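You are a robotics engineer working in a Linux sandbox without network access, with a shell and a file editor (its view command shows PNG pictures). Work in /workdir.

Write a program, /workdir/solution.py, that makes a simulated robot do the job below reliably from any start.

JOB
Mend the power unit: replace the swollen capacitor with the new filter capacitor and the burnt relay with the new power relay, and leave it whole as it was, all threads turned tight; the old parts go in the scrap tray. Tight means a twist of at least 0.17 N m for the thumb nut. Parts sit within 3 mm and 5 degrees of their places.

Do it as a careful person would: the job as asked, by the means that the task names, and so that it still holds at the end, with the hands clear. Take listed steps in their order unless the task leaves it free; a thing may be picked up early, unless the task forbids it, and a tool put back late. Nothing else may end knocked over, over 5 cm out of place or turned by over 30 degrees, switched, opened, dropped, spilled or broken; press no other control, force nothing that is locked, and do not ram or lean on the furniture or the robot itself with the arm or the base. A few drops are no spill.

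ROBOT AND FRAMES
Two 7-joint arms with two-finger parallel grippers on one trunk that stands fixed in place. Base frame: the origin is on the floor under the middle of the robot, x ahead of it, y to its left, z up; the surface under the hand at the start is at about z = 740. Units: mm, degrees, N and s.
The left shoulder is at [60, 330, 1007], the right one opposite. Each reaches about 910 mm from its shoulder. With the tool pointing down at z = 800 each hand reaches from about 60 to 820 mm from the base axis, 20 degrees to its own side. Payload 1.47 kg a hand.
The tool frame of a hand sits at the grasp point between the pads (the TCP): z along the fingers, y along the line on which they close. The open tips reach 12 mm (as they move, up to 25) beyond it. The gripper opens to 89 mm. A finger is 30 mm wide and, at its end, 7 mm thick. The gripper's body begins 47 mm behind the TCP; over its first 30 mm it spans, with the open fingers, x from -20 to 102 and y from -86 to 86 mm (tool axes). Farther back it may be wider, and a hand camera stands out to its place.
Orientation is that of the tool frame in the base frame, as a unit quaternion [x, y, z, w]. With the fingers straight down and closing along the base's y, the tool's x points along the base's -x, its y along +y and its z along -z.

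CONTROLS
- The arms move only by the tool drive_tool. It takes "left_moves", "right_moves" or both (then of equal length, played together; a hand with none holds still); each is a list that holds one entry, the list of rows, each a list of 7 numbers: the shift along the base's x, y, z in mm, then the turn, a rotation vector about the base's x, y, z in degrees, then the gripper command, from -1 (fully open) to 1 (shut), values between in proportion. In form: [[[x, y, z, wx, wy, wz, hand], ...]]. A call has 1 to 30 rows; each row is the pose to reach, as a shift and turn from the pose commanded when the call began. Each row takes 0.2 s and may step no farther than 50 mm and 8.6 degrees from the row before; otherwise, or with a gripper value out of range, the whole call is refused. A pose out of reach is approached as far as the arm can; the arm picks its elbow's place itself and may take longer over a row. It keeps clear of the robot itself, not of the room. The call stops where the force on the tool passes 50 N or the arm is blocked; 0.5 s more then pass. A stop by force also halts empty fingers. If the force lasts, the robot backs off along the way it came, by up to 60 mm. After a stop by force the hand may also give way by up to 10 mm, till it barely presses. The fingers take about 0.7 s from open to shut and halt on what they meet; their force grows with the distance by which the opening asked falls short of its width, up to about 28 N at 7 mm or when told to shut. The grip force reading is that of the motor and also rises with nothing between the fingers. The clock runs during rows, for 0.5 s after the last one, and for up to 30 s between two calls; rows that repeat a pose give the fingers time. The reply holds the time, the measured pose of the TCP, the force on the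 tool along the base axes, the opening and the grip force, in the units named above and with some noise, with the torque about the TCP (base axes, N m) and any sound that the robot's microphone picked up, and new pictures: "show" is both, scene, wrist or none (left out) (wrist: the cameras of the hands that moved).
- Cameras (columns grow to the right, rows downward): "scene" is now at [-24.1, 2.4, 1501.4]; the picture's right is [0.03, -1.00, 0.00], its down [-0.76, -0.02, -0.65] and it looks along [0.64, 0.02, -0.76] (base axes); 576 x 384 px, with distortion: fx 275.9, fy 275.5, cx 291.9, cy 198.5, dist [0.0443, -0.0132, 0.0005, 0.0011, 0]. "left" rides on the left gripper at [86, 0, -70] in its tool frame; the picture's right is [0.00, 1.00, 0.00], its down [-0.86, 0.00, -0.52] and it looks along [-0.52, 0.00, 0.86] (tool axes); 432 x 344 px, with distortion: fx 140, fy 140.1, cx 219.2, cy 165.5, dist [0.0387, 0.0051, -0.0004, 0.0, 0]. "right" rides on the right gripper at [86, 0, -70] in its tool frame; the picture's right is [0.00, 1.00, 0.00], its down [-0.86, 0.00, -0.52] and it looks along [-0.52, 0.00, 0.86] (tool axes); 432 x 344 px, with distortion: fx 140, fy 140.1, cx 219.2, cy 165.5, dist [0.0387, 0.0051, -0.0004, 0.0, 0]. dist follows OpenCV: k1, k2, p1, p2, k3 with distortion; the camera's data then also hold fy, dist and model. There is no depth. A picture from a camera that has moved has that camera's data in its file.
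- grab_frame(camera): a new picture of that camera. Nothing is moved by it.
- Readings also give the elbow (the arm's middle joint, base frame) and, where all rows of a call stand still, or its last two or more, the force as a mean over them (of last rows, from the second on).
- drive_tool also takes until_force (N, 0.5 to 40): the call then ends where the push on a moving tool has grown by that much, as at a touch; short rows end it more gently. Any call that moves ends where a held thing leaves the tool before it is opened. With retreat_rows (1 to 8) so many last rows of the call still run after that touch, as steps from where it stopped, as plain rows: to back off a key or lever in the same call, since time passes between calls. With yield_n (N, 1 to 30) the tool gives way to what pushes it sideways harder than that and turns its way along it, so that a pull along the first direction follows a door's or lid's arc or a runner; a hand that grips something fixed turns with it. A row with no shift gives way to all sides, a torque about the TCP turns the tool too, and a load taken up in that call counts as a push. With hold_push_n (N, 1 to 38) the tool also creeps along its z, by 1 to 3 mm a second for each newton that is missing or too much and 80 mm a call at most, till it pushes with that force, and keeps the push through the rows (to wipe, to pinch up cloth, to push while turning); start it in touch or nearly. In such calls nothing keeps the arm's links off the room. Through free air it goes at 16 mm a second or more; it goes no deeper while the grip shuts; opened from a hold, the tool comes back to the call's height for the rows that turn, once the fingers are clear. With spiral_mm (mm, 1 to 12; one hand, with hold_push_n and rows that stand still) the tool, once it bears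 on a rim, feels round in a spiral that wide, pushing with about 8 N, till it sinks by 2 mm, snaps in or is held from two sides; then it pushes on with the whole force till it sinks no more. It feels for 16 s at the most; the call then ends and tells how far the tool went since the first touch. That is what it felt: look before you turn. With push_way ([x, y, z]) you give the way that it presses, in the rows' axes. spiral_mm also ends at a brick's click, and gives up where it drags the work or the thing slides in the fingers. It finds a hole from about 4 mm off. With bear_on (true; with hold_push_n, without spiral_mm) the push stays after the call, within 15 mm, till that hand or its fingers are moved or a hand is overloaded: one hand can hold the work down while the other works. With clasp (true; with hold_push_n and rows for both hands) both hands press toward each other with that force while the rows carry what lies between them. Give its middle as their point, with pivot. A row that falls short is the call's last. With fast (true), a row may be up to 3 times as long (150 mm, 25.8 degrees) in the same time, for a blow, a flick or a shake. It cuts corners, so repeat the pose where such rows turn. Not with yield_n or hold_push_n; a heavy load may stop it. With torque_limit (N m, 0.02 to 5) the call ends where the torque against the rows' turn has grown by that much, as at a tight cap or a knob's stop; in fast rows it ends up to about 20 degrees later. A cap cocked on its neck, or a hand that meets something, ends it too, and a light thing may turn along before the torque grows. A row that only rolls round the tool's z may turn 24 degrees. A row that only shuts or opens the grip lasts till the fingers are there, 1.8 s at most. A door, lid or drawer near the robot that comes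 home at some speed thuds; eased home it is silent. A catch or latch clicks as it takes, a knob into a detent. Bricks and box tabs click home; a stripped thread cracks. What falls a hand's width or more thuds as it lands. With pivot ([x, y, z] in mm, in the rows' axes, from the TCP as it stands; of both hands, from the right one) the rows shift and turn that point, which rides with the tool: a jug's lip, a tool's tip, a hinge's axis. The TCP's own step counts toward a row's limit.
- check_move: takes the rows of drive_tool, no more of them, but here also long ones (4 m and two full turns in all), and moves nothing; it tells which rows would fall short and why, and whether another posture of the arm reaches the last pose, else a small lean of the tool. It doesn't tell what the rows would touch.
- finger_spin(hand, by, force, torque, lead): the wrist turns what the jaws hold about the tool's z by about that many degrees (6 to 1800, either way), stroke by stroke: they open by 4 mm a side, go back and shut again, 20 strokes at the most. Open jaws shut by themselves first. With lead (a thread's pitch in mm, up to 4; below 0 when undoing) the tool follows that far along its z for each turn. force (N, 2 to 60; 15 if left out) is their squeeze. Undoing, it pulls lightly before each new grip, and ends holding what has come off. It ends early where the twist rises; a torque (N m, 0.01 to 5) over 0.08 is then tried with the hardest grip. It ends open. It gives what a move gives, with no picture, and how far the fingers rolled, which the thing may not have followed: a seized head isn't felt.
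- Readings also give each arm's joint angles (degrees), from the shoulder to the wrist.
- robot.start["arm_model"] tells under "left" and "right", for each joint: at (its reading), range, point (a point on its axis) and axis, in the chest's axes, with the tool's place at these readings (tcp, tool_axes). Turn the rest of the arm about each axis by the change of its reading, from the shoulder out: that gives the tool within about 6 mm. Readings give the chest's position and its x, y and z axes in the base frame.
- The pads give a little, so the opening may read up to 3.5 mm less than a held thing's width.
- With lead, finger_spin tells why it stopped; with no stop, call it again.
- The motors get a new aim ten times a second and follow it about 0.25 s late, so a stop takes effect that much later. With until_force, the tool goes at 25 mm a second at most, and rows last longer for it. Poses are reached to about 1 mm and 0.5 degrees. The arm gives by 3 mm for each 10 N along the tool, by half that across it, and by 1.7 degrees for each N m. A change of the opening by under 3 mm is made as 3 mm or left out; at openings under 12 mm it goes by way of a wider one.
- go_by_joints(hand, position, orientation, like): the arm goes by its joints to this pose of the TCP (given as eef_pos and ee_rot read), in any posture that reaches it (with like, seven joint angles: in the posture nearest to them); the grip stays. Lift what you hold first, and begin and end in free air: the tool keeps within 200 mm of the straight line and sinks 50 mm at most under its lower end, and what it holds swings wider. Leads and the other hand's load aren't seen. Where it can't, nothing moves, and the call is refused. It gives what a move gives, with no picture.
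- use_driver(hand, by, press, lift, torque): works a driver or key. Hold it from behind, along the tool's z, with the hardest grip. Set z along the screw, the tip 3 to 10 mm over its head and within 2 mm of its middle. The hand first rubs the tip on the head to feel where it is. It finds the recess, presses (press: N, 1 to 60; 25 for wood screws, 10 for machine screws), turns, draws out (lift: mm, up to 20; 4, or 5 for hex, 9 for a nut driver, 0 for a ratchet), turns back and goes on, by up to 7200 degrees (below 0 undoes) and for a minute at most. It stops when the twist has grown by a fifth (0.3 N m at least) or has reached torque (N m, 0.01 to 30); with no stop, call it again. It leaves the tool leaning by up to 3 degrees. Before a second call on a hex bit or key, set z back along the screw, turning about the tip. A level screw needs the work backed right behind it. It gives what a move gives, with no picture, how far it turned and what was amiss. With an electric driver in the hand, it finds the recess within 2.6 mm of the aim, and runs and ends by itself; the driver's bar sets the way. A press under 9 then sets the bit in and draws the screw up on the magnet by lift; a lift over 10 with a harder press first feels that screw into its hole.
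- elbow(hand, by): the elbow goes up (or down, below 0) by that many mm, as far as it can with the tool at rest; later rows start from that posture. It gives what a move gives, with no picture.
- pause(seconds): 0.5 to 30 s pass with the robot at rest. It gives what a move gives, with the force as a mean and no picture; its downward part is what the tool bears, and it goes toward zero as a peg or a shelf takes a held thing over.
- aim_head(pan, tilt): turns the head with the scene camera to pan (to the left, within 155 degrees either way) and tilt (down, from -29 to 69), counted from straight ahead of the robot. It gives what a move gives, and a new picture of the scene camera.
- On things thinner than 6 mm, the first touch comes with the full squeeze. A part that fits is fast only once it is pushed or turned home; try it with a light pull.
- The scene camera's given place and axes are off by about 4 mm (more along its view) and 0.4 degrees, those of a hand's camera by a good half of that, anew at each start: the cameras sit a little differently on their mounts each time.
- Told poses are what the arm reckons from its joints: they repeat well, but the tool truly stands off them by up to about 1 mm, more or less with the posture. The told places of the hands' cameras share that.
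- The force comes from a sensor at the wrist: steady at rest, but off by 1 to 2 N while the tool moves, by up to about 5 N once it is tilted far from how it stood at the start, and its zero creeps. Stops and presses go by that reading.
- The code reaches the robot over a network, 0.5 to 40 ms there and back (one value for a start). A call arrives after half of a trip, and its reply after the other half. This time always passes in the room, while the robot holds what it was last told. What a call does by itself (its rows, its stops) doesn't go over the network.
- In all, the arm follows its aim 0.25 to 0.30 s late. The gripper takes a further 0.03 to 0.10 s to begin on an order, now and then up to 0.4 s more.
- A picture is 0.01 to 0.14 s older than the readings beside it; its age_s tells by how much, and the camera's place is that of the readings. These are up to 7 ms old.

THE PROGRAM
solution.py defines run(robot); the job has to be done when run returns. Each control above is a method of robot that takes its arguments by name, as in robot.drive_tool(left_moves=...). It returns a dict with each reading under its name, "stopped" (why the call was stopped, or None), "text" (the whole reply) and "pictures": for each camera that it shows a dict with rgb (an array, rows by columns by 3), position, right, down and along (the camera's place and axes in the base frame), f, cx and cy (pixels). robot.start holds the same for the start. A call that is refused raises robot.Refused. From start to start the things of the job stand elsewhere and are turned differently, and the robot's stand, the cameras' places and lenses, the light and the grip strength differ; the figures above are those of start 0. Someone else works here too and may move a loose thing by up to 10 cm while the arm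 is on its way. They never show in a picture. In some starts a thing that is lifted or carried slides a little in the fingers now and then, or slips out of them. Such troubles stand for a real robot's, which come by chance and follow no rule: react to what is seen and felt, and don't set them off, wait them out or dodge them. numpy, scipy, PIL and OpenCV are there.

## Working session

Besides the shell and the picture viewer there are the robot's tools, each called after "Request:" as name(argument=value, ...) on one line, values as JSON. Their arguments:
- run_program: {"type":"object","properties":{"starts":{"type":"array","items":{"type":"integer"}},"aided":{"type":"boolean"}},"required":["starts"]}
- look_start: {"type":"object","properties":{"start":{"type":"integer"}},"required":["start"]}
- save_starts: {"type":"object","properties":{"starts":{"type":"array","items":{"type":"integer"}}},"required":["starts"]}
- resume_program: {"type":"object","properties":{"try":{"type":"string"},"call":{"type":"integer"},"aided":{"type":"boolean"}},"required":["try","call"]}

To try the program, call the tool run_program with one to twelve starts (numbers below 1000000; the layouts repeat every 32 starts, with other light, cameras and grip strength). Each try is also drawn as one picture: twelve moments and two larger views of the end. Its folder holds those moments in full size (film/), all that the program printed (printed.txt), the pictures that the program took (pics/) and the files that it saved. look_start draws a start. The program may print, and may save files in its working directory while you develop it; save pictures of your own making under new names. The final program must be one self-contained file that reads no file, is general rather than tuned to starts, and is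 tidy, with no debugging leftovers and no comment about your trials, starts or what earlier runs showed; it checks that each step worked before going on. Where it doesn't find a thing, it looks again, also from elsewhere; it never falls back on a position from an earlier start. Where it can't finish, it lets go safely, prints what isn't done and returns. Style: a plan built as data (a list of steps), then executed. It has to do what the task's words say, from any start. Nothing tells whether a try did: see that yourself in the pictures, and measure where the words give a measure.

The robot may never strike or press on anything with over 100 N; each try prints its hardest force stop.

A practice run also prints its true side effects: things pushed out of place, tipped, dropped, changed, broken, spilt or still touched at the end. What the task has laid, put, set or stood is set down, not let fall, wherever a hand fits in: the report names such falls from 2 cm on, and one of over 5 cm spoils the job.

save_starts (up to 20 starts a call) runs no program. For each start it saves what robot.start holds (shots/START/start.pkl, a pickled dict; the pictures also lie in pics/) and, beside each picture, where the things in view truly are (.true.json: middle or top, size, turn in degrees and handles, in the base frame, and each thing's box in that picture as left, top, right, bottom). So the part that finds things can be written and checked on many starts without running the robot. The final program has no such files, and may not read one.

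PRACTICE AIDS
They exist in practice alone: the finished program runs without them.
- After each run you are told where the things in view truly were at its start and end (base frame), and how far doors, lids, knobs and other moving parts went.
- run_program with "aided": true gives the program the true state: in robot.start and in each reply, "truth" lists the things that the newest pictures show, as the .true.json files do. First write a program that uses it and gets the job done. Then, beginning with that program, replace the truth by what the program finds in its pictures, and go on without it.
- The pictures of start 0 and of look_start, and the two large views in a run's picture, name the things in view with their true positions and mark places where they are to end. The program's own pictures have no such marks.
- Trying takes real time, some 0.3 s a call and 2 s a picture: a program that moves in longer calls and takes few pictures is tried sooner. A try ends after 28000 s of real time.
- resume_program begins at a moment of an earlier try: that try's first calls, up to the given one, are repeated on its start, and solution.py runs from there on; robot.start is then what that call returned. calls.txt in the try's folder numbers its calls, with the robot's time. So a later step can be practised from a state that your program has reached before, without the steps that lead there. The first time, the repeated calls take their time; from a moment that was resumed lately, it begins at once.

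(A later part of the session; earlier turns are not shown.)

```bash
cd /workdir; cat dev/src/25_view.py dev/src/27_things.py
```

```text
# ---------------------------------------------------------------- pictures

NOMINAL_MOUNT = shift(86, 0, -70) @ turn(y=-31.12) @ turn(z=90)

# Hue (middle, half width), and the ranges of saturation and of brightness against the picture's highlights.
COLOURS = {
    "table": ((195, 30), (0.04, 0.24), (0.6, 9)),
    "slate": ((215, 14), (0.20, 0.60), (0.12, 0.85)),
    "blue": ((228, 12), (0.33, 9), (0.10, 9)),
    "orange": ((23, 13), (0.38, 9), (0.22, 9)),
    "red": ((0, 10), (0.45, 9), (0.22, 9)),
    "yellow": ((51, 11), (0.30, 9), (0.40, 9)),
    "brass": ((42, 12), (0.30, 9), (0.22, 9)),
    "brown": ((33, 22), (0.13, 0.68), (-9, 0.8)),
    "grey": ((0, 999), (-9, 0.2), (0.2, 0.78)),
    "silver": ((0, 999), (-9, 0.28), (0.25, 9)),
    "white": ((0, 999), (-9, 0.055), (0.85, 9)),
    "black": ((0, 999), (-9, 9), (-9, 0.28)),
}
# How much a match proves, for colours that the surroundings have as well.
PROOF = {"silver": 0.05, "black": 0.6}


def ramp(value, width):
    return np.clip(0.5 + value / width, 0, 1)


class View:
    """A hand camera's picture and the camera's pose (x right, y down, z along the view)."""

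    def __init__(self, picture, tool, width, mount):
        rgb = np.asarray(picture["rgb"], np.float32)
        body = rgb[-34:, 170:270].mean((0, 1))
        rgb = rgb * (body.mean() / body)
        self.rgb = rgb / np.percentile(rgb[:260].max(-1), 88)
        self.lens = np.array([[picture["f"], 0, picture["cx"] - 0.5],
                              [0, picture.get("fy", picture["f"]), picture["cy"] - 0.5], [0, 0, 1]])
        self.dist = np.array(picture.get("dist", np.zeros(5)), float)
        self.tool, self.width, self.pose = tool, width, tool @ mount
        self.eye = self.pose[:3, 3]
        self.hsv = cv2.cvtColor(cv2.GaussianBlur(self.rgb, (0, 0), 0.7), cv2.COLOR_RGB2HSV)
        self.clear = np.zeros(rgb.shape[:2], np.float32)
        self.clear[2:-2, 2:-2] = 1
        self.maps = {}

    def pixels(self, points):
        """Where points of the base frame show in the picture."""
        local = (np.asarray(points, float) - self.eye) @ self.pose[:3, :3]
        x, y = np.moveaxis(np.clip(local[..., :2] / np.maximum(local[..., 2:], 1e-3), -3, 3), -1, 0)
        k1, k2, p1, p2, k3 = self.dist
        r2 = x * x + y * y
        scale = 1 + np.minimum(r2, 4) * (k1 + np.minimum(r2, 4) * (k2 + k3 * np.minimum(r2, 4)))
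        bent = np.stack([x * scale + 2 * p1 * x * y + p2 * (r2 + 2 * x * x),
                         y * scale + p1 * (r2 + 2 * y * y) + 2 * p2 * x * y], -1)
        return bent * self.lens.diagonal()[:2] + self.lens[:2, 2]

    def on_level(self, pixels, z):
        """The points at height z that show at these pixels."""
        pixels = np.asarray(pixels, float)
        straight = cv2.undistortPoints(pixels.reshape(-1, 1, 2), self.lens, self.dist).reshape(pixels.shape)
        rays = np.concatenate([straight, np.ones_like(straight[..., :1])], -1) @ self.pose[:3, :3].T
        return self.eye + rays * (z - self.eye[2]) / np.minimum(rays[..., 2:], -1e-3)

    def without(self, hulls):
        """A copy in which whatever lies in line with each of these sets of corners counts as hidden."""
        view = copy.copy(self)
        view.clear, view.maps = self.clear.copy(), {}
        for points in hulls:
            hull = cv2.convexHull(np.round(self.pixels(points)).astype(np.int32))
            cv2.fillConvexPoly(view.clear, hull, 0)
            cv2.polylines(view.clear, [hull], True, 0, 2)
        return view

    def without_hand(self):
        tip, half = tip_reach(self.width), self.width / 2
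        pad = [(0, 0), (7.5, 0), (12, 14), (0, 46), (15, 46)]
        link = [(2, 34), (20, 34), (2, 66), (86 - half, tip + 62)]
        hulls = [[(x, side * (half + out), tip - back) for out, back in outline for x in (-FINGER_HALF, FINGER_HALF)]
                 for outline in (pad, link) for side in (-1, 1)]
        hulls.append([(x, y, -57) for x in (0, 53) for y in (-60, 60)])
        return self.without([carry(self.tool, hull) for hull in hulls])

    def colour(self, name):
        """For each pixel up to 1 where it has that colour, less than 0 where it hasn't, and 0 where it is hidden."""
        if name.startswith("not "):
            return 0.4 * self.clear - self.colour(name[4:])
        if name not in self.maps:
            (hue, hues), (pale, rich), (dim, bright) = COLOURS[name]
            h, s, v = np.moveaxis(self.hsv, -1, 0)
            match = (ramp(hues - np.abs(wrap(h - hue)), 6) * ramp(s - pale, 0.04 + 0.15 * max(pale, 0))
                     * ramp(rich - s, 0.08) * ramp(v - dim, 0.1) * ramp(bright - v, 0.12))
            self.maps[name] = (((0.6 + PROOF.get(name, 1)) * match - 0.6) * self.clear).astype(np.float32)
        return self.maps[name]

    @staticmethod
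    def read(image, pixels, method=cv2.INTER_LINEAR):
        """The image's values at pixels given as a table of rows and columns."""
        return cv2.remap(image, pixels.astype(np.float32), None, method, borderMode=cv2.BORDER_CONSTANT)

    def shows(self, name, points):
        """The colour's agreement at points of the base frame, given as a table of rows and columns."""
        return self.read(self.colour(name), self.pixels(points))


# ---------------------------------------------------------------- fitting shapes to pictures

def nudged(pose, pivot, axes, nudges):
    """The pose after each row of nudges: a shift along the axes and a turn about them at the pivot."""
    nudges, pivot, axes = np.atleast_2d(nudges), carry(pose, pivot), axes[:3, :3]
    turns = Rot.from_rotvec(nudges[:, 3:] @ axes.T, degrees=True).as_matrix()
    poses = np.tile(np.eye(4), (len(nudges), 1, 1))
    poses[:, :3, :3] = turns @ pose[:3, :3]
    poses[:, :3, 3] = pivot + nudges[:, :3] @ axes.T + turns @ (pose[:3, 3] - pivot)
    return poses


def likeness(shape, poses, views):
    """How well the shape's colours agree with the pictures at each pose, from -1 to 1."""
    poses = np.reshape(poses, (-1, 4, 4))
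    turns = poses[:, :3, :3].transpose(0, 2, 1)
    points, normals = shape.spots[:, 0] @ turns + poses[:, None, :3, 3], shape.spots[:, 1] @ turns
    score, total = np.zeros(len(poses)), np.zeros(len(poses))
    for view in views:
        toward = view.eye - points
        areas = np.maximum(np.sum(normals * toward, -1), 0) / np.sum(toward * toward, -1) ** 1.5
        pixels = view.pixels(points)
        for name in np.unique(shape.colours):
            chosen = shape.colours == name
            score += np.sum(areas[:, chosen] * view.read(view.colour(name), pixels[:, chosen]), 1)
        total += np.sum(areas * (0.4 + 0.6 * view.read(view.clear, pixels)), 1)
    return score / max(total.max(), 1e-9)


def seek(shape, pose, views, spread, axes=LEVEL, rounds=9, count=140):
    """Search round a pose for the one where the colours agree best. Gives it and its likeness."""
    random, spread = np.random.default_rng(1), np.array(spread, float)
    middle, reach = np.zeros(6), spread
    for _ in range(rounds):
        nudges = np.vstack([middle, middle + reach * random.normal(size=(count, 6))])
        far = np.sum((nudges / np.maximum(spread, 1e-9)) ** 2, 1)
        scores = likeness(shape, nudged(pose, shape.middle, axes, nudges), views) - 0.002 * far
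        best = nudges[np.argsort(-scores)[:count // 12]]
        middle, reach = best[:count // 30].mean(0), 0.3 * reach + 0.8 * best.std(0)
    found = nudged(pose, shape.middle, axes, middle)[0]
    return found, likeness(shape, found, views)[0]


# Blur spreads the bright side of an edge into the dark one, by up to so many pixels.
GLARE = 0.8


def edge_offsets(shape, pose, view, reach):
    """The shape's points on edges in sight, their normals in the picture, and where the picture has an edge."""
    eye = carry(inv(pose), view.eye)
    points, _, first, second, _ = np.moveaxis(shape.edges, 1, 0)
    facing = np.array([np.sum(normal * unit_vector(eye - points), 1) for normal in (first, second)])
    crease = (np.sum(first * second, 1) < 0.7) & (facing.min(0) > 0.2)
    shown = (((facing[0] > 0) ^ (facing[1] > 0)) | crease) & ~hidden(points, eye, shape.solids)
    pixels = view.pixels(carry(pose, points))
    shown &= view.read(view.clear, pixels[None])[0] > 0.9
    (points, ways, _, _, warm), pixels = np.moveaxis(shape.edges[shown], 1, 0), pixels[shown]
    if not shown.any():
        return points, pixels, np.zeros(0), np.zeros(0)
    along = unit_vector(view.pixels(carry(pose, points + 0.5 * ways)) - pixels)
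    across = along[:, ::-1] * (1, -1)
    sense = np.sign(np.sum((view.pixels(carry(pose, points + 0.5 * unit_vector(warm))) - pixels) * across, 1))
    steps = np.arange(-reach - 1, reach + 1.01, 0.5)
    scan = pixels[:, None] + steps[:, None] * across[:, None]
    profile = sum(view.read(view.rgb, scan + side * along[:, None], cv2.INTER_CUBIC) for side in (-1, 0, 1)) / 3
    profile = cv2.GaussianBlur(profile, (5, 1), 1.0, borderType=cv2.BORDER_REPLICATE)
    slope = np.linalg.norm(profile[:, 2:] - profile[:, :-2], axis=-1)
    warmth = (profile[..., 0] - profile[..., 2]) / (np.abs(profile[..., 0] + profile[..., 2]) + 0.08)
    before, here, after = slope[:, :-2], slope[:, 1:-1], slope[:, 2:]
    peaks = here * (here >= before) * (here > after)
    peaks *= ramp(sense[:, None] * (warmth[:, 4:] - warmth[:, :-4]) + 0.015, 0.06)
    rows, best = np.arange(len(points)), np.argmax(peaks * np.exp(-(steps[2:-2] / reach) ** 2), 1)
    bend = np.minimum(before + after - 2 * here, -1e-6)[rows, best]
    offsets = steps[2:-2][best] + np.clip(0.25 * (before - after)[rows, best] / bend, -0.25, 0.25)
    one, other = np.maximum([profile[rows, best].sum(1), profile[rows, best + 4].sum(1)], 0.01)
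    offsets -= GLARE * (one - other) / (one + other)
    return points, across, offsets, peaks[rows, best] ** 2 / (peaks[rows, best] ** 2 + 0.04 ** 2)


def snap(shape, pose, views, spread, axes=LEVEL, reaches=(3, 3, 2, 2, 1.5, 1.5, 1.5)):
    """Move a nearly right pose till the shape's edges lie on the pictures'. Gives it and the share that do."""
    nudge, share = np.zeros(6), 0.0
    prior = 1 / np.maximum(spread, 1e-3) ** 2
    for reach in reaches:
        poses = nudged(pose, shape.middle, axes, nudge + np.vstack([np.zeros(6), 0.01 * np.eye(6)]))
        rows = []
        for view in views:
            points, across, offsets, trust = edge_offsets(shape, poses[0], view, reach)
            pixels = view.pixels([carry(each, points) for each in poses])
            rows.append(np.c_[np.sum((pixels[1:] - pixels[0]) * across, -1).T / 0.01, offsets, trust])
        rows = np.vstack(rows)
        slopes, offsets, trust, step = rows[:, :6], rows[:, 6], rows[:, 7], np.zeros(6)
        for scale in (0.6 * reach, 0.35 * reach, 0.3 * reach):
            weights = trust / (1 + ((offsets - slopes @ step) / scale) ** 2) ** 2
            step = np.linalg.solve(slopes.T * weights @ slopes + np.diag(prior),
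                                   slopes.T @ (weights * offsets) - prior * nudge)
        nudge += step
        share = np.sum(trust * (np.abs(offsets - slopes @ step) < 0.75)) / max(len(trust), 20)
    return nudged(pose, shape.middle, axes, nudge)[0], share


def find_mount(picture, width):
    """How a hand's camera truly sits, from where its own fingers show in a picture."""
    view, pads = View(picture, np.eye(4), width, NOMINAL_MOUNT), pad_shape(width)
    rough, _ = seek(pads, np.eye(4), [view], (2, 2, 1, 0, 0, 0), NOMINAL_MOUNT)
    fine, share = snap(pads, rough, [view], (3, 3, 4, 0, 0, 0), NOMINAL_MOUNT, (4, 3, 3, 2, 2, 1.5, 1.5))
    return inv(fine) @ NOMINAL_MOUNT, share


def grid(x, y, z, step):
    """A table of level points that covers these ranges."""
    return np.stack(np.broadcast_arrays(np.arange(*x, step)[:, None], np.arange(*y, step), z), -1)


def find_table(views):
    """The ranges of x and y that the table's top covers, or None."""
    points = grid((150, 1100), (-700, 900), TABLE, 5)
    top = np.max([view.shows("table", points) for view in views], 0) > 0.3
    _, labels, sizes, _ = cv2.connectedComponentsWithStats(cv2.morphologyEx(
        top.astype(np.uint8), cv2.MORPH_OPEN, np.ones((5, 5))))
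    if len(sizes) < 2 or sizes[1:, cv2.CC_STAT_AREA].max() < 3000:
        return None
    x, y, _ = points[labels == 1 + sizes[1:, cv2.CC_STAT_AREA].argmax()].T
    return tuple(np.percentile(x, [0.3, 99.7])), tuple(np.percentile(y, [0.3, 99.7]))


def search(thing, views, x, y, level=TABLE):
    """Look for a thing that rests within these ranges. Gives the few poses where its colours agree best."""
    shape, step, tried, found = thing.shape, thing.size / 5, [], []
    for rest in thing.rests:
        anchor = carry(rest, shape.spots[shape.colours == thing.colour, 0].mean(0))
        cells = grid(x, y, level + anchor[2], step)
        cells = cells[np.max([view.shows(thing.colour, cells) for view in views], 0) > 0.05]
        turned = np.array([turn(z=yaw) @ shift(*-anchor) @ rest for yaw in thing.yaws])
        tried += [shift(*cell) @ turned for cell in cells[::1 + len(cells) // 300]]
    if not tried:
        return found
    tried = np.concatenate(tried)
    scores = likeness(shape, tried, views)
    while len(found) < 6 and scores.max() > 0:
        pose = tried[scores.argmax()]
        found.append(seek(shape, pose, views, (0.6 * step, 0.6 * step, 0, 0, 0, 9), rounds=6, count=90)[0])
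        alike = np.einsum("nab,ab->n", tried[:, :3, :3], pose[:3, :3]) > 2.4
        scores[alike & (np.linalg.norm((tried - pose)[:, :3, 3], axis=1) < thing.size)] = -1
    return found


# ---------------------------------------------------------------- the things of the job

def pad_shape(width):
    """The outlines of the finger pads in the tool frame; they tell how the camera sits on its mount."""
    pads = NOTHING
    for side in (-1, 1):
        outline = (line((15, 1.5 * side, -1), (15, 5 * side, -1), (1, 0, 0), step=0.6)
                   + line((15, 7.85 * side, -3), (15, 7.85 * side, -11), (1, 0, 0), step=1.6)
                   + line((15, 8.8 * side, -18), (15, 8.8 * side, -32), (1, 0, 0), step=2)
                   + line((11, 0.45 * side, 0), (-10, 0.45 * side, 0), (0, -side, 0), step=2)
                   + line((-14.9, 0, -4), (-14.9, 0, -34), (0, -side, 0), step=2)
                   + face(rectangle((-15, 15), (-40, 0)), 0, "black", side).placed(turn(x=90))
                   + face(rectangle((0, 40), sorted((0, 8 * side))), 15, "black").placed(turn(y=90)))
        pads += outline.placed(shift(0, side * width / 2, tip_reach(width)))
    return pads


# The unit's frame lies on the table under its middle, with y toward the transformer.
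STUD = shift(0, -48, 0)
BASE_TOP, SOCKET_TOP, STUD_TOP = 27.0, 36.8, 90.0
SOCKETS = (patch(square(13.8), SOCKET_TOP, "cream", 1.5).placed(STUD @ shift(x=-31))
           + patch(rectangle((-11.9, 11.9), (-14.8, 14.8)), SOCKET_TOP, "cream", 1.5).placed(STUD @ shift(x=31)))
UNIT = (prism(rectangle((-66.7, 66.7), (-94.7, 94.7)), (3, BASE_TOP), "slate", step=4).edges_only()
        + face(rectangle((-37, 66), (-16, 10)), BASE_TOP, "slate", step=8)
        + face(rectangle((-66, -38), (-16, 7)), BASE_TOP, "slate", step=8)
        + face(rectangle((40, 66), (10, 94)), BASE_TOP, "slate", step=8)
        + face(rectangle((-66, 66), (-94, -79)), BASE_TOP, "slate", step=8)
        + face(rectangle((-66, 66), (84, 94)), BASE_TOP, "slate", step=8)
        + patch(rectangle((-58, -40), (11, 81)), BASE_TOP, "yellow", 4)
        + patch(rectangle((-10, 10), (22, 76)), 81, None, 5)
        + face(rectangle((-30, -17), (31, 65)), 74, "brass", step=5) + SOCKETS.edges_only()
        + solid((-67, 67), (-95, 95), (3, BASE_TOP)) + solid((-15, 15), (17, 80), (BASE_TOP, 81))
        + solid((-33, 33), (28, 68), (BASE_TOP + 8, 74)) + solid((-3, 3), (-3, 3), (BASE_TOP, STUD_TOP)).placed(STUD))

# A part's frame lies under the middle of its body, with z from the pins to the head and the key mark toward -y.
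CAPACITOR = prism(circle(15), (0, 33.2), "blue", None, "blue") + patch(circle(12.3, 24), 34, "silver")
STRIPE = sum((line((2.8 * side, -14.8, 3), (2.8 * side, -14.8, 31), (0.17 * side, -1, 0), step=1.5, warm=(-side, 0, 0))
              for side in (-1, 1)), NOTHING)
RELAY = (prism(square(13), (2.5, 28), "orange", "orange", rims=(1,))
         + prism(square(13), (0, 2.5), "black", None, "black", rims=(0,))
         + sum((line((13, -12, 2.5), (13, 12, 2.5), (1, 0, 0)).placed(turn(z=angle)) for angle in (0, 90, 180, 270)),
               NOTHING))
OLD_CAPACITOR = prism(circle(15), (0, 34), "brown", "brown", "brown")
OLD_RELAY = prism(square(13), (0, 28), "brown", "brown", "black")
NUT = prism(circle(11, 28), (4, 13), "brass", "brass", "brass", step=2) + patch(circle(3.2, 10), 13, None, 2)
VENTS = [side * x for side in (-1, 1) for x in (20, 27, 34, 41, 48)]
GUARD = sum((patch(rectangle((x - 1.5, x + 1.5), (-17.5, 17.5)), 56, None, 6) for x in VENTS),
            prism(rectangle((-58, 58), (-28, 28)), (0, 56), "grey", "grey", step=4, rims=(1,)))
TRAY_FLOOR = 4.0
TRAY = sum((solid((-65, 65), sorted((46 * side, 50 * side)), (0, 22))
            + solid(sorted((61 * side, 65 * side)), (-50, 50), (0, 22)) for side in (-1, 1)),
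           prism(rectangle((-63, 63), (-48, 48)), (0, 22), "red", "red", step=7, rims=(1,))
           + solid((-65, 65), (-50, 50), (0, TRAY_FLOOR)))
POSTER_LEAN = turn(y=-60)
POSTER = ((patch(rectangle((0, 297), (-210, 210)), 0, None, 12)
           + face(rectangle((0, 60), (-210, 210)), 0, "not table", step=14)
           + solid((0, 297), (-210, 210), (-40, 0))).placed(POSTER_LEAN)
          + face(rectangle((-36, 0), (-250, 250)), 0, "table", step=14)
          + face(rectangle((0, 45), (210, 270)), 0, "table", step=10)
          + face(rectangle((0, 45), (-270, -210)), 0, "table", step=10))
PINS = 10.0
OFFER_HOLD = 10.5
LEAN = 25.0


class Thing:
    """A thing on the table: how it looks, the room that it takes, and where it was last seen."""

    def __init__(self, name, shape, colour, size, bounds=None, rests=(LEVEL,), yaws=range(0, 360, 15)):
        self.name, self.shape, self.colour, self.size = name, shape, colour, size
        self.bounds, self.rests, self.yaws = bounds or shape.solids, rests, yaws
        self.seen, self.holder, self.fitted = None, None, False

    @property
    def pose(self):
        return self.seen

    @property
    def middle(self):
        return carry(self.pose, self.bounds[0].pose[:3, 3])

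    def boxes(self, frame=LEVEL):
        return [] if self.pose is None else [Box(frame @ self.pose @ pose, half) for pose, half in self.bounds]


class Piece(Thing):
    """A thing that belongs on the unit, at its home. It is either fitted there, held, or lies loose."""

    def __init__(self, name, shape, colour, extent, unit, home, fitted, pins=0.0, is_round=False):
        x, y, z = extent
        rests = [shift(z=pins), shift(z=y / 2) @ turn(y=-90) @ turn(z=90), shift(z=z) @ turn(y=180)]
        super().__init__(name, shape, colour, y, [box(LEVEL, (-x / 2, x / 2), (-y / 2, y / 2), (0, z))],
                         rests if pins else rests[:1])
        self.unit, self.home, self.fitted = unit, STUD @ home, fitted
        self.width, self.length, self.pins, self.is_round = y, z, pins, is_round
        self.grip = None

    @property
    def pose(self):
        if self.holder:
            return self.holder.pose @ self.grip
        return self.place if self.fitted else self.seen

    @property
    def place(self):
        return None if self.unit.pose is None else self.unit.pose @ self.home

    @property
    def lies(self):
        return abs(self.pose[2, 2]) < 0.7

    def side_toward(self, direction):
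        """The normal, in its own frame, of the part of its side that faces most in this direction."""
        angle = heading(direction)
        return turn(z=angle if self.is_round else 90 * round(angle / 90))[:3, 0]

    def head_grasp(self, depth):
        """The tool pose, in its own frame, at which the fingertips reach this far down from its head.

        The hand that takes a plug-in part leans toward the robot, as it can't reach the sockets otherwise.
        """
        head = shift(z=self.length - depth)
        if self.pins:
            head = head @ shift(x=-6) @ turn(y=-LEAN) @ shift(x=FINGER_HALF) @ turn(z=180)
        return head @ FINGERS_DOWN @ shift(z=-tip_reach(self.width))

    def resting(self, x, y, level, yaw):
        """The pose in which it would rest at this spot, the same way up as now, turned by yaw about the vertical."""
        up = self.side_toward(self.pose[2, :3]) if self.lies else np.sign(self.pose[2, 2]) * UP
        pose = turn(z=yaw) @ aligning(self.pose[:3, :3] @ up, UP) @ self.pose
        high = self.width / 2 if self.lies else self.length / 2 + self.pins * (up[2] > 0)
        return shift(*(x, y, level + high) - carry(pose, self.bounds[0].pose[:3, 3])) @ pose

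    def grasps(self, offering=False):
        """Tool poses that take it from above, each with how awkward it is.

        When offering, they take a lying part by its pin end, with the pins toward the camera.
        """
        pose = self.pose @ self.bounds[0].pose
        if self.lies:
            top, pins = self.side_toward(pose[2, :3]), -UP
            pose[:3, :3] = pose[:3, :3] @ np.array([pins, np.cross(top, pins), top]).T
            high, yaws = self.width, (0,) if offering else (0, 180)
        else:
            pose = pose if pose[2, 2] > 0 else pose @ turn(y=180)
            high, yaws = self.length, range(0, 360, 30 if self.is_round else 90 if self.pins else 180)
        depth = min(22.5, high - (7.5 if self.pins else 2)) - high / 2
        along = self.length / 2 - OFFER_HOLD + FINGER_HALF if offering else 0
        rolls = (0, 12, -12, 24, -24, 36, -36) if self.lies and self.is_round else (0, 8, -8, 16, -16)
        for yaw in yaws:
            for pitch in (0, 12, 22) if offering else (0, 15, -15, 30, -30, 45, -45):
                for roll in rolls:
                    dip = FINGER_HALF * np.sin(np.radians(abs(pitch))) + np.sin(np.radians(abs(roll))) * self.width / 4
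                    tool = (pose @ turn(z=yaw) @ shift(x=along) @ turn(x=roll) @ turn(y=pitch) @ turn(x=180)
                            @ shift(z=max(depth - dip, 1) - tip_reach(self.width)))
                    yield abs(pitch) + abs(roll) * (1 if self.is_round else 3), tool


def read_stripe(view, pose):
    """The turn about a capacitor's axis that brings its frame's -y to the pale stripe, or None."""
    angles = np.arange(-180.0, 180.0, 2.0)
    outward = np.c_[np.sin(np.radians(angles)), -np.cos(np.radians(angles)), 0 * angles]
    points = carry(pose, 15 * outward[:, None] + np.arange(12.0, 31.0)[:, None] * UP)
    facing = np.sum(outward @ pose[:3, :3].T * unit_vector(view.eye - points[:, 0]), 1)
    pixels = view.pixels(points)
    red, _, blue = np.moveaxis(view.read(view.rgb, pixels), -1, 0)
    pale = np.percentile(np.clip(red / np.maximum(blue, 0.05), 0, 1), 30, axis=1)
    shown = (view.read(view.clear, pixels).mean(1) > 0.7) & (facing > 0.25)

    def round_about(values, steps):
        return np.array([np.roll(values, step) for step in steps])

    flanks = np.maximum(round_about(pale, (9, 10, 11)).mean(0), round_about(pale, (-9, -10, -11)).mean(0))
    contrast = (round_about(pale, range(-5, 6)).mean(0) - flanks) * round_about(shown, range(-11, 12)).all(0)
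    return angles[contrast.argmax()] if contrast.max() > 0.2 else None


def read_label(view, pose):
    """The turn about a relay's axis that brings its frame's -y to the dark bar on its head, or None."""
    if unit_vector(view.eye - pose[:3, 3]) @ pose[:3, 2] < 0.5:
        return None
    darkness = []
    for angle in (0, 90, 180, 270):
        points = carry(pose @ turn(z=angle), grid((-8, 8.1), (-13.5, -6.9), 28, 0.25))
        across = np.median(view.read(view.rgb[..., 0], view.pixels(points), cv2.INTER_CUBIC), 0)
        darkness.append(max(min(across[:at].max(), across[at:at + 10].max()) / across[at] - 1 for at in range(6, 17)))
    second, first = np.sort(darkness)[-2:]
    return 90.0 * np.argmax(darkness) if first > second + 0.04 else None
```

```bash
cd /workdir; cat dev/src/30_arm.py dev/src/40_rig.py
```

```text
# ---------------------------------------------------------------- moving an arm

class Arm:
    """One arm: its latest readings, and moves that keep it clear of the room."""

    LINK_MARGIN = 18.0

    def __init__(self, rig, side):
        self.rig, self.side = rig, side
        self.chain = Chain(rig.reply, side)
        self.aim = self.pose
        self.command = -1.0
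        self.held = None
        self.mounts = []

    def _reading(self, name):
        return self.rig.reply[f"{self.side}_{name}"]

    @property
    def pose(self):
        pose = shift(*self._reading("eef_pos"))
        pose[:3, :3] = Rot.from_quat(self._reading("ee_rot")).as_matrix()
        return pose

    @property
    def joints(self):
        return np.array(self._reading("joint angles"))

    @property
    def width(self):
        return self._reading("width")

    @property
    def force(self):
        return np.array(self.rig.reply.get(f"{self.side}_mean force", self._reading("force")))

    @property
    def twist(self):
        return float(np.array(self._reading("ft_torque")) @ self.pose[:3, 2])

    @property
    def other(self):
        return self.rig.left if self.side == "right" else self.rig.right

    @property
    def parked(self):
        return apart(self.aim, self.rig.home(self)) < 1

    def view_of(self, picture):
        """The view of a picture just taken. Pictures with the open, empty hand also tell how the camera sits."""
        if self.width > OPEN - 3 and len(self.mounts) < 6:
            self.mounts.append(find_mount(picture, self.width))
        mounts, shares = map(np.array, zip(*self.mounts))
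        return View(picture, self.pose, self.width, np.average(mounts, 0, (shares + 0.01) ** 8)).without_hand()

    def look(self):
        self.rest(1)
        return self.view_of(self.rig.robot.grab_frame(camera=self.side)["pictures"][self.side])

    def move(self, *goals, step=30.0, hold=0, **options):
        """Go straight from pose to pose. Tells why the move was stopped, or None."""
        poses = [pose for a, b in zip((self.aim,) + goals, goals) for pose in poses_between(a, b, step, 7.5)]
        while poses:
            now, poses = poses[:24], poses[24:]
            rows = [[*(pose - self.aim)[:3, 3], *rotvec(pose @ inv(self.aim)), self.command] for pose in now]
            rows += rows[-1:] * (0 if poses else hold)
            stopped = self.rig.call("drive_tool", **{self.side + "_moves": [np.array(rows).tolist()]}, **options)
            if stopped and "row's line" in stopped:
                way = (now[-1] - self.aim)[:3, 3]
                share = np.clip((self.pose - self.aim)[:3, 3] @ way / max(way @ way, 1e-9), 0, 1)
                self.aim = shift(*way * share) @ self.aim
            elif stopped or any("out of reach" in key for key in self.rig.reply):
                self.aim = self.pose
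                stopped = stopped or "out of reach"
            else:
                self.aim = now[-1]
            if stopped:
                return stopped
        return None

    def go(self, goal, step=30.0, hold=0):
        """A straight move through free air."""
        self._check(self.move(goal, step=step, hold=hold))

    def _check(self, stopped):
        self.rig.check_holds()
        if stopped:
            raise Slipped(f"the {self.side} hand was stopped: {stopped}")

    def feel(self, goal, force=4.0, step=5.0):
        """Go toward a pose till something is touched. Tells how many mm of the way were left."""
        stopped = self.move(goal, step=step, until_force=force)
        self._check(stopped and "force on the tool changed" not in stopped and stopped)
        return float(np.linalg.norm((goal - self.pose)[:3, 3])) if stopped else 0.0

    def rest(self, rows=3):
        """Stand still for a moment, which gives the force as a mean."""
        self.move(self.aim, hold=rows - 1)

    def open(self, width=OPEN):
        self.command = float(np.clip(1 - 2 * width / OPEN, -1, 1))
        self.move(self.aim)
        if abs(self.width - width) > 2.5:
            self.rest()
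        if self.held:
            self.held.seen, self.held.holder, self.held = self.held.pose, None, None

    def shut(self):
        self.command = 1.0
        self.move(self.aim)
        self.rest(2)
        return self.width

    def hold(self, piece, pose=None):
        """Note that the piece, at this pose, is now in this hand, where the fingers have centred it."""
        middle = piece.bounds[0].pose
        grip = inv(self.pose) @ (piece.pose if pose is None else pose) @ middle
        across = grip[1, :3] * (1, 1, 0)
        grip = aligning(grip[:3, :3] @ piece.side_toward(across), (0, 1, 0)) @ grip
        grip[1, 3] = 0
        piece.grip, piece.holder, piece.fitted, self.held = grip @ inv(middle), self, False, piece

    def grips(self, piece):
        return -4.5 < self.width - piece.width < 4

    def spin(self, **options):
        stopped = self.rig.call("finger_spin", hand=self.side, **options)
        self.aim = self.pose
        self.command = 1.0 if self._reading("gripper_force") > 8 else 1 - 2 * self.width / OPEN
        return stopped or ""

    def balls(self, width=None):
        """Balls in the tool frame that cover the hand and what it holds."""
        balls = hand_balls(self.width if width is None else width)
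        if not self.held:
            return balls
        (pose, half), pins = self.held.bounds[0], self.held.pins
        points = np.vstack([corners(Box(pose, half - 5)), corners(Box(pose, (half - 5) * (0.3, 1, 1))),
                            [(0, 0, 5 - pins)]])
        return np.vstack([balls, np.c_[carry(self.held.grip, points), np.full(len(points), 6)]])

    def hand_gap(self, poses, boxes, width=None):
        """How far the hand stays from the boxes at these tool poses."""
        balls = self.balls(width)
        return (distance_to(boxes, np.array([carry(pose, balls[:, :3]) for pose in poses])) - balls[:, 3]).min()

    def clearance(self, postures, boxes, width=None, shun_other=False):
        """How far each posture stays from the boxes; the links count as padded by their margin."""
        hand = self.balls(width)
        middles, radii = self.chain.balls(postures.reshape(-1, 7), hand)
        radii = radii + self.LINK_MARGIN * (np.arange(len(radii)) < len(radii) - len(hand))
        gaps = distance_to(boxes, middles) - radii
        if shun_other:
            others, sizes = self.other.chain.balls(self.other.joints, self.other.balls())
            others, sizes = others[0, sizes > 5.8], sizes[sizes > 5.8]
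            between = np.linalg.norm(middles[:, :, None] - others, axis=-1) - sizes
            gaps = np.minimum(gaps, between.min(-1) - radii - 8)
        return gaps.min(-1).reshape(postures.shape[:-1])

    def _merits(self, firsts, poses, width):
        """How well each posture for the first pose suits straight moves through the others."""
        way = [pose for a, b in zip(poses, poses[1:]) for pose in poses_between(a, b, 25, 10)]
        paths = self.chain.follow(firsts, [poses[0]] + way)
        gap = self.clearance(paths, self.rig.room(), width, self.other.parked).min(1)
        play = self.chain.play(paths).min(1)
        merit = (np.minimum(gap, 30) + np.minimum(play, 25) + 0.6 * np.minimum(np.abs(paths[..., 5]).min(1), 25)
                 + 0.6 * np.minimum(paths[..., 3].min(1), 45) - 0.25 * np.abs(firsts[:, 2])
                 - 0.08 * np.abs(firsts[:, 4]) - 0.02 * np.abs(firsts - self.joints).sum(1))
        return np.where((gap > 0) & (play > 7) & (paths[..., 3].min(1) > 18), merit, -np.inf)

    def postures_for(self, poses, width=None):
        """Postures for the first pose from which the others can be reached in straight moves, best first."""
        firsts = self.chain.postures(poses[0], self.joints)
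        merits = self._merits(firsts, poses, width) if len(firsts) else np.zeros(0)
        order = np.argsort(-merits)[:np.isfinite(merits).sum()]
        return firsts[order], merits[order]

    def reaches(self, *poses, width=None):
        return len(self.postures_for(poses, width)[0]) > 0

    def _free(self, paths, boxes):
        """Which paths of postures keep away from the boxes and the other arm, as far as their ends allow."""
        gaps = self.clearance(paths, boxes, shun_other=True)
        along = np.linspace(0, 1, paths.shape[1])
        needed = np.minimum(12, np.minimum(gaps[:, :1] - 1 + 15 * along, gaps[:, -1:] - 1 + 15 * (1 - along)))
        return (gaps >= needed).all(1) & (gaps[:, -1] > -8)

    def _route(self, goal, boxes):
        """Postures that lead to the goal posture without coming near anything, or None."""
        start, steps = self.joints, np.linspace(0, 1, 14)[:, None]
        for spread in (0, 8, 16, 28, 40):
            vias = (start + goal) / 2 + spread * self.rig.random.normal(size=(60 if spread else 1, 7))
            vias = vias[self.chain.play(vias) > 3]
            if not len(vias):
                continue
            free = self._free(np.concatenate([start + steps * (vias - start)[:, None],
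                                              vias[:, None] + steps * (goal - vias)[:, None]], 1), boxes)
            if free.any():
                detours = np.linalg.norm(vias - (start + goal) / 2, axis=1)
                return [vias[free][detours[free].argmin()], goal] if spread else [goal]
        return None

    def travel(self, pose, then=(), width=None):
        """Go to a pose in free air, in a posture that also suits the straight moves to follow."""
        boxes, poses = self.rig.room() + self.rig.obstacles(), [pose, *then]
        for _ in range(3):
            goals, merits = self.postures_for(poses, width)
            straight = self.chain.follow(self.joints, [self.aim] + poses_between(self.aim, pose, 15, 6))
            if (self.chain.play(straight).min() > 6 and self._free(straight, boxes)[0]
                    and self._merits(straight[:, -1], poses, width)[0] > max(merits, default=-1e3) - 14):
                return self.go(pose, 40)
            route = next(filter(None, (self._route(goal, boxes) for goal in goals[:8])), None)
            if route and self._follow(route, pose):
                return None
        raise Slipped(f"the {self.side} arm has no free way to {np.round(pose[:3, 3])}")

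    def _follow(self, route, end):
        """Go through the postures of a route in short legs. Tells whether the robot took them all."""
        for target in route:
            start = self.joints
            legs = int(np.ceil(np.max(np.abs(target - start) / [25, 20, 30, 25, 60, 40, 120]) + 1e-6))
            for leg in range(1, legs + 1):
                posture = start + (target - start) * leg / legs
                pose = end if leg == legs and target is route[-1] else self.chain.forward(posture)[0][0]
                try:
                    stopped = self.rig.call("go_by_joints", hand=self.side, position=pose[:3, 3].tolist(),
                                            orientation=Rot.from_matrix(pose[:3, :3]).as_quat().tolist(),
                                            like=posture.tolist())
                except self.rig.robot.Refused:
                    return False
                self.aim = self.pose if stopped else pose
                self._check(stopped)
        return True


# ---------------------------------------------------------------- knowing where things are

ON_THE_LEVEL = (3, 3, 0.6, 0.3, 0.3, 5)
ASKEW = (4, 4, 5, 10, 10, 6)
HELD_FAST = (1, 0.3, 1, 0.4, 1.2, 0.5)
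SLID = (5, 0.3, 5, 0.4, 8, 0.5)
FOUND = 0.75


class Rig:
    """The robot, and what it knows of the things on the table."""

    def __init__(self, robot):
        self.robot, self.reply = robot, robot.start
        self.left, self.right = Arm(self, "left"), Arm(self, "right")
        self.random = np.random.default_rng(0)
        self.table, self.overview, self.taken, self.scrap = None, [], [], np.zeros((0, 3))
        self.unit = unit = Thing("power unit", UNIT, "yellow", 40)
        self.tray = Thing("scrap tray", TRAY, "red", 100, yaws=range(0, 180, 15))
        self.poster = Thing("poster", POSTER, "not table", 100, yaws=range(-40, 41, 10))
        capacitor = dict(extent=(30, 30, 34), unit=unit, home=shift(31, 0, 39), pins=PINS, is_round=True)
        relay = dict(extent=(26, 26, 28), unit=unit, home=shift(-31, 0, 39), pins=PINS)
        self.pieces = {piece.name: piece for piece in (
            Piece("thumb nut", NUT, "brass", (22, 22, 13), unit, shift(z=83), True, is_round=True),
            Piece("guard", GUARD, "grey", (116, 56, 56), unit, shift(z=BASE_TOP), True),
            Piece("swollen capacitor", OLD_CAPACITOR, "brown", fitted=True, **capacitor),
            Piece("burnt relay", OLD_RELAY, "brown", fitted=True, **relay),
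            Piece("filter capacitor", CAPACITOR, "blue", fitted=False, **capacitor),
            Piece("power relay", RELAY, "orange", fitted=False, **relay))}
        self.things = [unit, self.tray, self.poster, *self.pieces.values()]

    def call(self, name, **arguments):
        self.reply = getattr(self.robot, name)(**arguments)
        return self.reply["stopped"]

    def check_holds(self):
        for arm in (self.left, self.right):
            piece = arm.held
            if piece and not arm.grips(piece):
                piece.seen, piece.holder, arm.held = None, None, None
                raise Slipped(f"the {piece.name} slipped out of the {arm.side} hand")

    def room(self):
        """Boxes for the wall on the table's left, the bench on its right and the poster at its back."""
        (front, _), (right, left) = self.table
        poster = self.poster.boxes() or [box(LEVEL, (front + 380, front + 700), (right, left), (0, 1010))]
        return poster + [box(LEVEL, (-1000, 1500), (left + 40, left + 500), (0, 2200)),
                         box(LEVEL, (front - 220, 1500), (right - 1000, right - 50), (0, 855))]

    def obstacles(self, but=None, floor=25.0):
        """Boxes for the table, with so much clutter on it, and for all that stands there."""
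        return [box(LEVEL, *self.table, (TABLE - 40, TABLE + floor))] + [
            each for thing in self.things if thing is not but and not thing.holder for each in thing.boxes()]

    def _settle(self, thing, pose, views, spread, axes=LEVEL, rough=True):
        """Fit a thing to the views from a rough or a nearly right pose. Gives the pose and a score of up to 2."""
        frame = inv(thing.pose if thing is self.unit and thing.pose is not None else pose)
        others = [each for other in self.things if other is not thing for each in other.boxes(frame)]
        shape = thing.shape + Shape([], [], [], others)
        if rough:
            pose = seek(shape, pose, views, spread, axes, rounds=6)[0]
        pose, share = snap(shape, pose, views, spread, axes)
        return pose, share + likeness(shape, pose, views)[0]

    def _masked(self, views, things):
        hulls = [corners(each) for thing in things for each in thing.boxes()]
        return [view.without([hull for hull in hulls if (carry(inv(view.pose), hull)[:, 2] > 15).all()])
                for view in views]

    def spot(self, thing, views, near=None):
        """Look for a thing in these views, all over the table or near a point. Tells whether it is there."""
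        x, y = self.table
        if near is not None:
            x, y = (np.clip((at - 135, at + 135), *ends) for at, ends in zip(near, self.table))
        if thing is self.poster:
            x = self.unit.middle[0] + 80, x[1]
        others = [other for other in self.things if other is not thing]
        views = self._masked(views, [other for other in others if other.holder])
        rivals = [other for other in others if not other.fitted or thing is not self.unit]
        tries = search(thing, self._masked(views, rivals), x, y)
        fits = [self._settle(thing, pose, views, ON_THE_LEVEL) for pose in tries]
        if thing.pose is not None:
            last = thing.pose if isinstance(thing, Piece) else flat(*thing.pose[:2, 3], yaw=heading(thing.pose[:3, 0]))
            fits += [self._settle(thing, last, views, ON_THE_LEVEL, rough=rough) for rough in (False, True)]
        pose, score = max(fits, key=lambda fit: fit[1], default=(None, 0.0))
        if pose is not None and isinstance(thing, Piece) and near is not None:
            askew, other_score = self._settle(thing, pose, views, ASKEW)
            if other_score > score + 0.1:
                pose, score = askew, other_score
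        thing.seen = pose if score > FOUND else None
        return score > FOUND

    def regrip(self, arm, view):
        """Measure how the piece sits in the hand, where it may have slid."""
        piece = arm.held
        piece.grip = inv(arm.pose) @ self.held_pose(piece, view)

    def held_pose(self, piece, view, firm=HELD_FAST):
        axes = piece.holder.pose
        fast, score = self._settle(piece, piece.pose, [view], firm, axes, rough=False)
        slid, other_score = self._settle(piece, piece.pose, [view], np.maximum(SLID, firm), axes)
        return slid if other_score > score + 0.1 else fast

    def home(self, arm):
        """The pose in which a hand is out of the way and overlooks the table."""
        (front, _), sides = self.table
        return over(front, np.mean(sides) + (200 if arm is self.left else -330), TABLE + 320)

    def park(self, arm):
        if not arm.held and arm.width < OPEN - 3:
            arm.open()
        if not arm.parked:
            arm.travel(self.home(arm))

    def overviews(self):
        """Views of the whole table: first from where the hands park, then from elsewhere."""
        for arm in (self.right, self.left):
            self.park(arm)
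        self.overview = [self.left.look(), self.right.look()]
        yield self.overview
        for forward, outward, yaw in ((150, -120, 0), (200, 0, 50), (280, -100, -50), (-60, -100, 0)):
            for arm, side in ((self.left, 1), (self.right, -1)):
                pose = shift(forward, side * outward, -20) @ self.home(arm) @ turn(z=side * yaw)
                if arm.hand_gap([pose], self.room()) > 15 and arm.reaches(pose):
                    arm.travel(pose)
                    yield [arm.look()]
                    self.park(arm)

    def find(self, thing):
        """Make sure that the thing's place is known, at least roughly."""
        if thing.pose is None and not any(self.spot(thing, views) for views in self.overviews()):
            raise Failed(f"the {thing.name} is nowhere to be seen")

    def watch(self, arm, thing):
        """Measure a thing's pose from where the hand is. Gives the view, and how far the thing was off."""
        before, view = thing.middle, arm.look()
        if not self.spot(thing, [view], before):
            raise Slipped(f"the {thing.name} isn't where it was")
        return view, float(np.linalg.norm(thing.middle - before))

    def inspect(self, arm, thing, distance=125.0):
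        """Go and look at a thing from close by. Gives the view, or None if the hand can't get there."""
        self.find(thing)
        boxes, poses = self.room() + self.obstacles(), []
        for lean in (0, LEAN):
            above = shift(*thing.middle) @ turn(y=-lean) @ shift(z=distance)
            poses += sorted((above @ over(0, 0, 0, yaw) @ shift(x=back) for back in (0, 50) for yaw in range(0, 360, 45)),
                            key=lambda pose: np.linalg.norm(rotvec(pose @ inv(arm.aim))) + 2 * apart(pose, above))
        for pose in poses:
            if arm.hand_gap([pose], boxes) > 12 and arm.reaches(pose):
                self.park(arm.other)
                arm.travel(pose)
                return self.watch(arm, thing)[0]
        return None

    def free_poses(self, piece, wish, yaws):
        """Poses in which the piece would rest on bare table with room round it, the most wished for first."""
        (front, back), (right, left) = self.table
        points, found = grid((front + 10, back), (right + 10, left - 10), TABLE, 5), []
        bare = np.max([view.shows("table", points) for view in self.overview], 0) > 0.1
        bare &= distance_to(self.obstacles(piece, floor=-30) + self.room() + self.taken, points + 8 * UP) > 8
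        middle, half = piece.bounds[0]
        for rank, yaw in enumerate(yaws):
            pose, footprint = piece.resting(0, 0, TABLE, yaw), np.zeros((45, 45), np.uint8)
            outline = corners(Box(pose @ middle, np.maximum(half + 14, 40)))[:, 1::-1] / 5 + 22
            cv2.fillConvexPoly(footprint, cv2.convexHull(outline.round().astype(np.int32)), 1)
            roomy = cv2.erode(bare.astype(np.uint8), footprint, borderType=cv2.BORDER_CONSTANT, borderValue=0)
            spare = 5 * cv2.distanceTransform(roomy, cv2.DIST_L2, 3)[::3, ::3]
            found += [(np.linalg.norm(spot - wish) + 15 * rank - 6 * min(extra, 30), shift(*spot) @ pose)
                      for spot, extra in zip(points[::3, ::3, :2][spare > 0], spare[spare > 0])]
        return [pose for _, pose in sorted(found, key=lambda each: each[0])]
```

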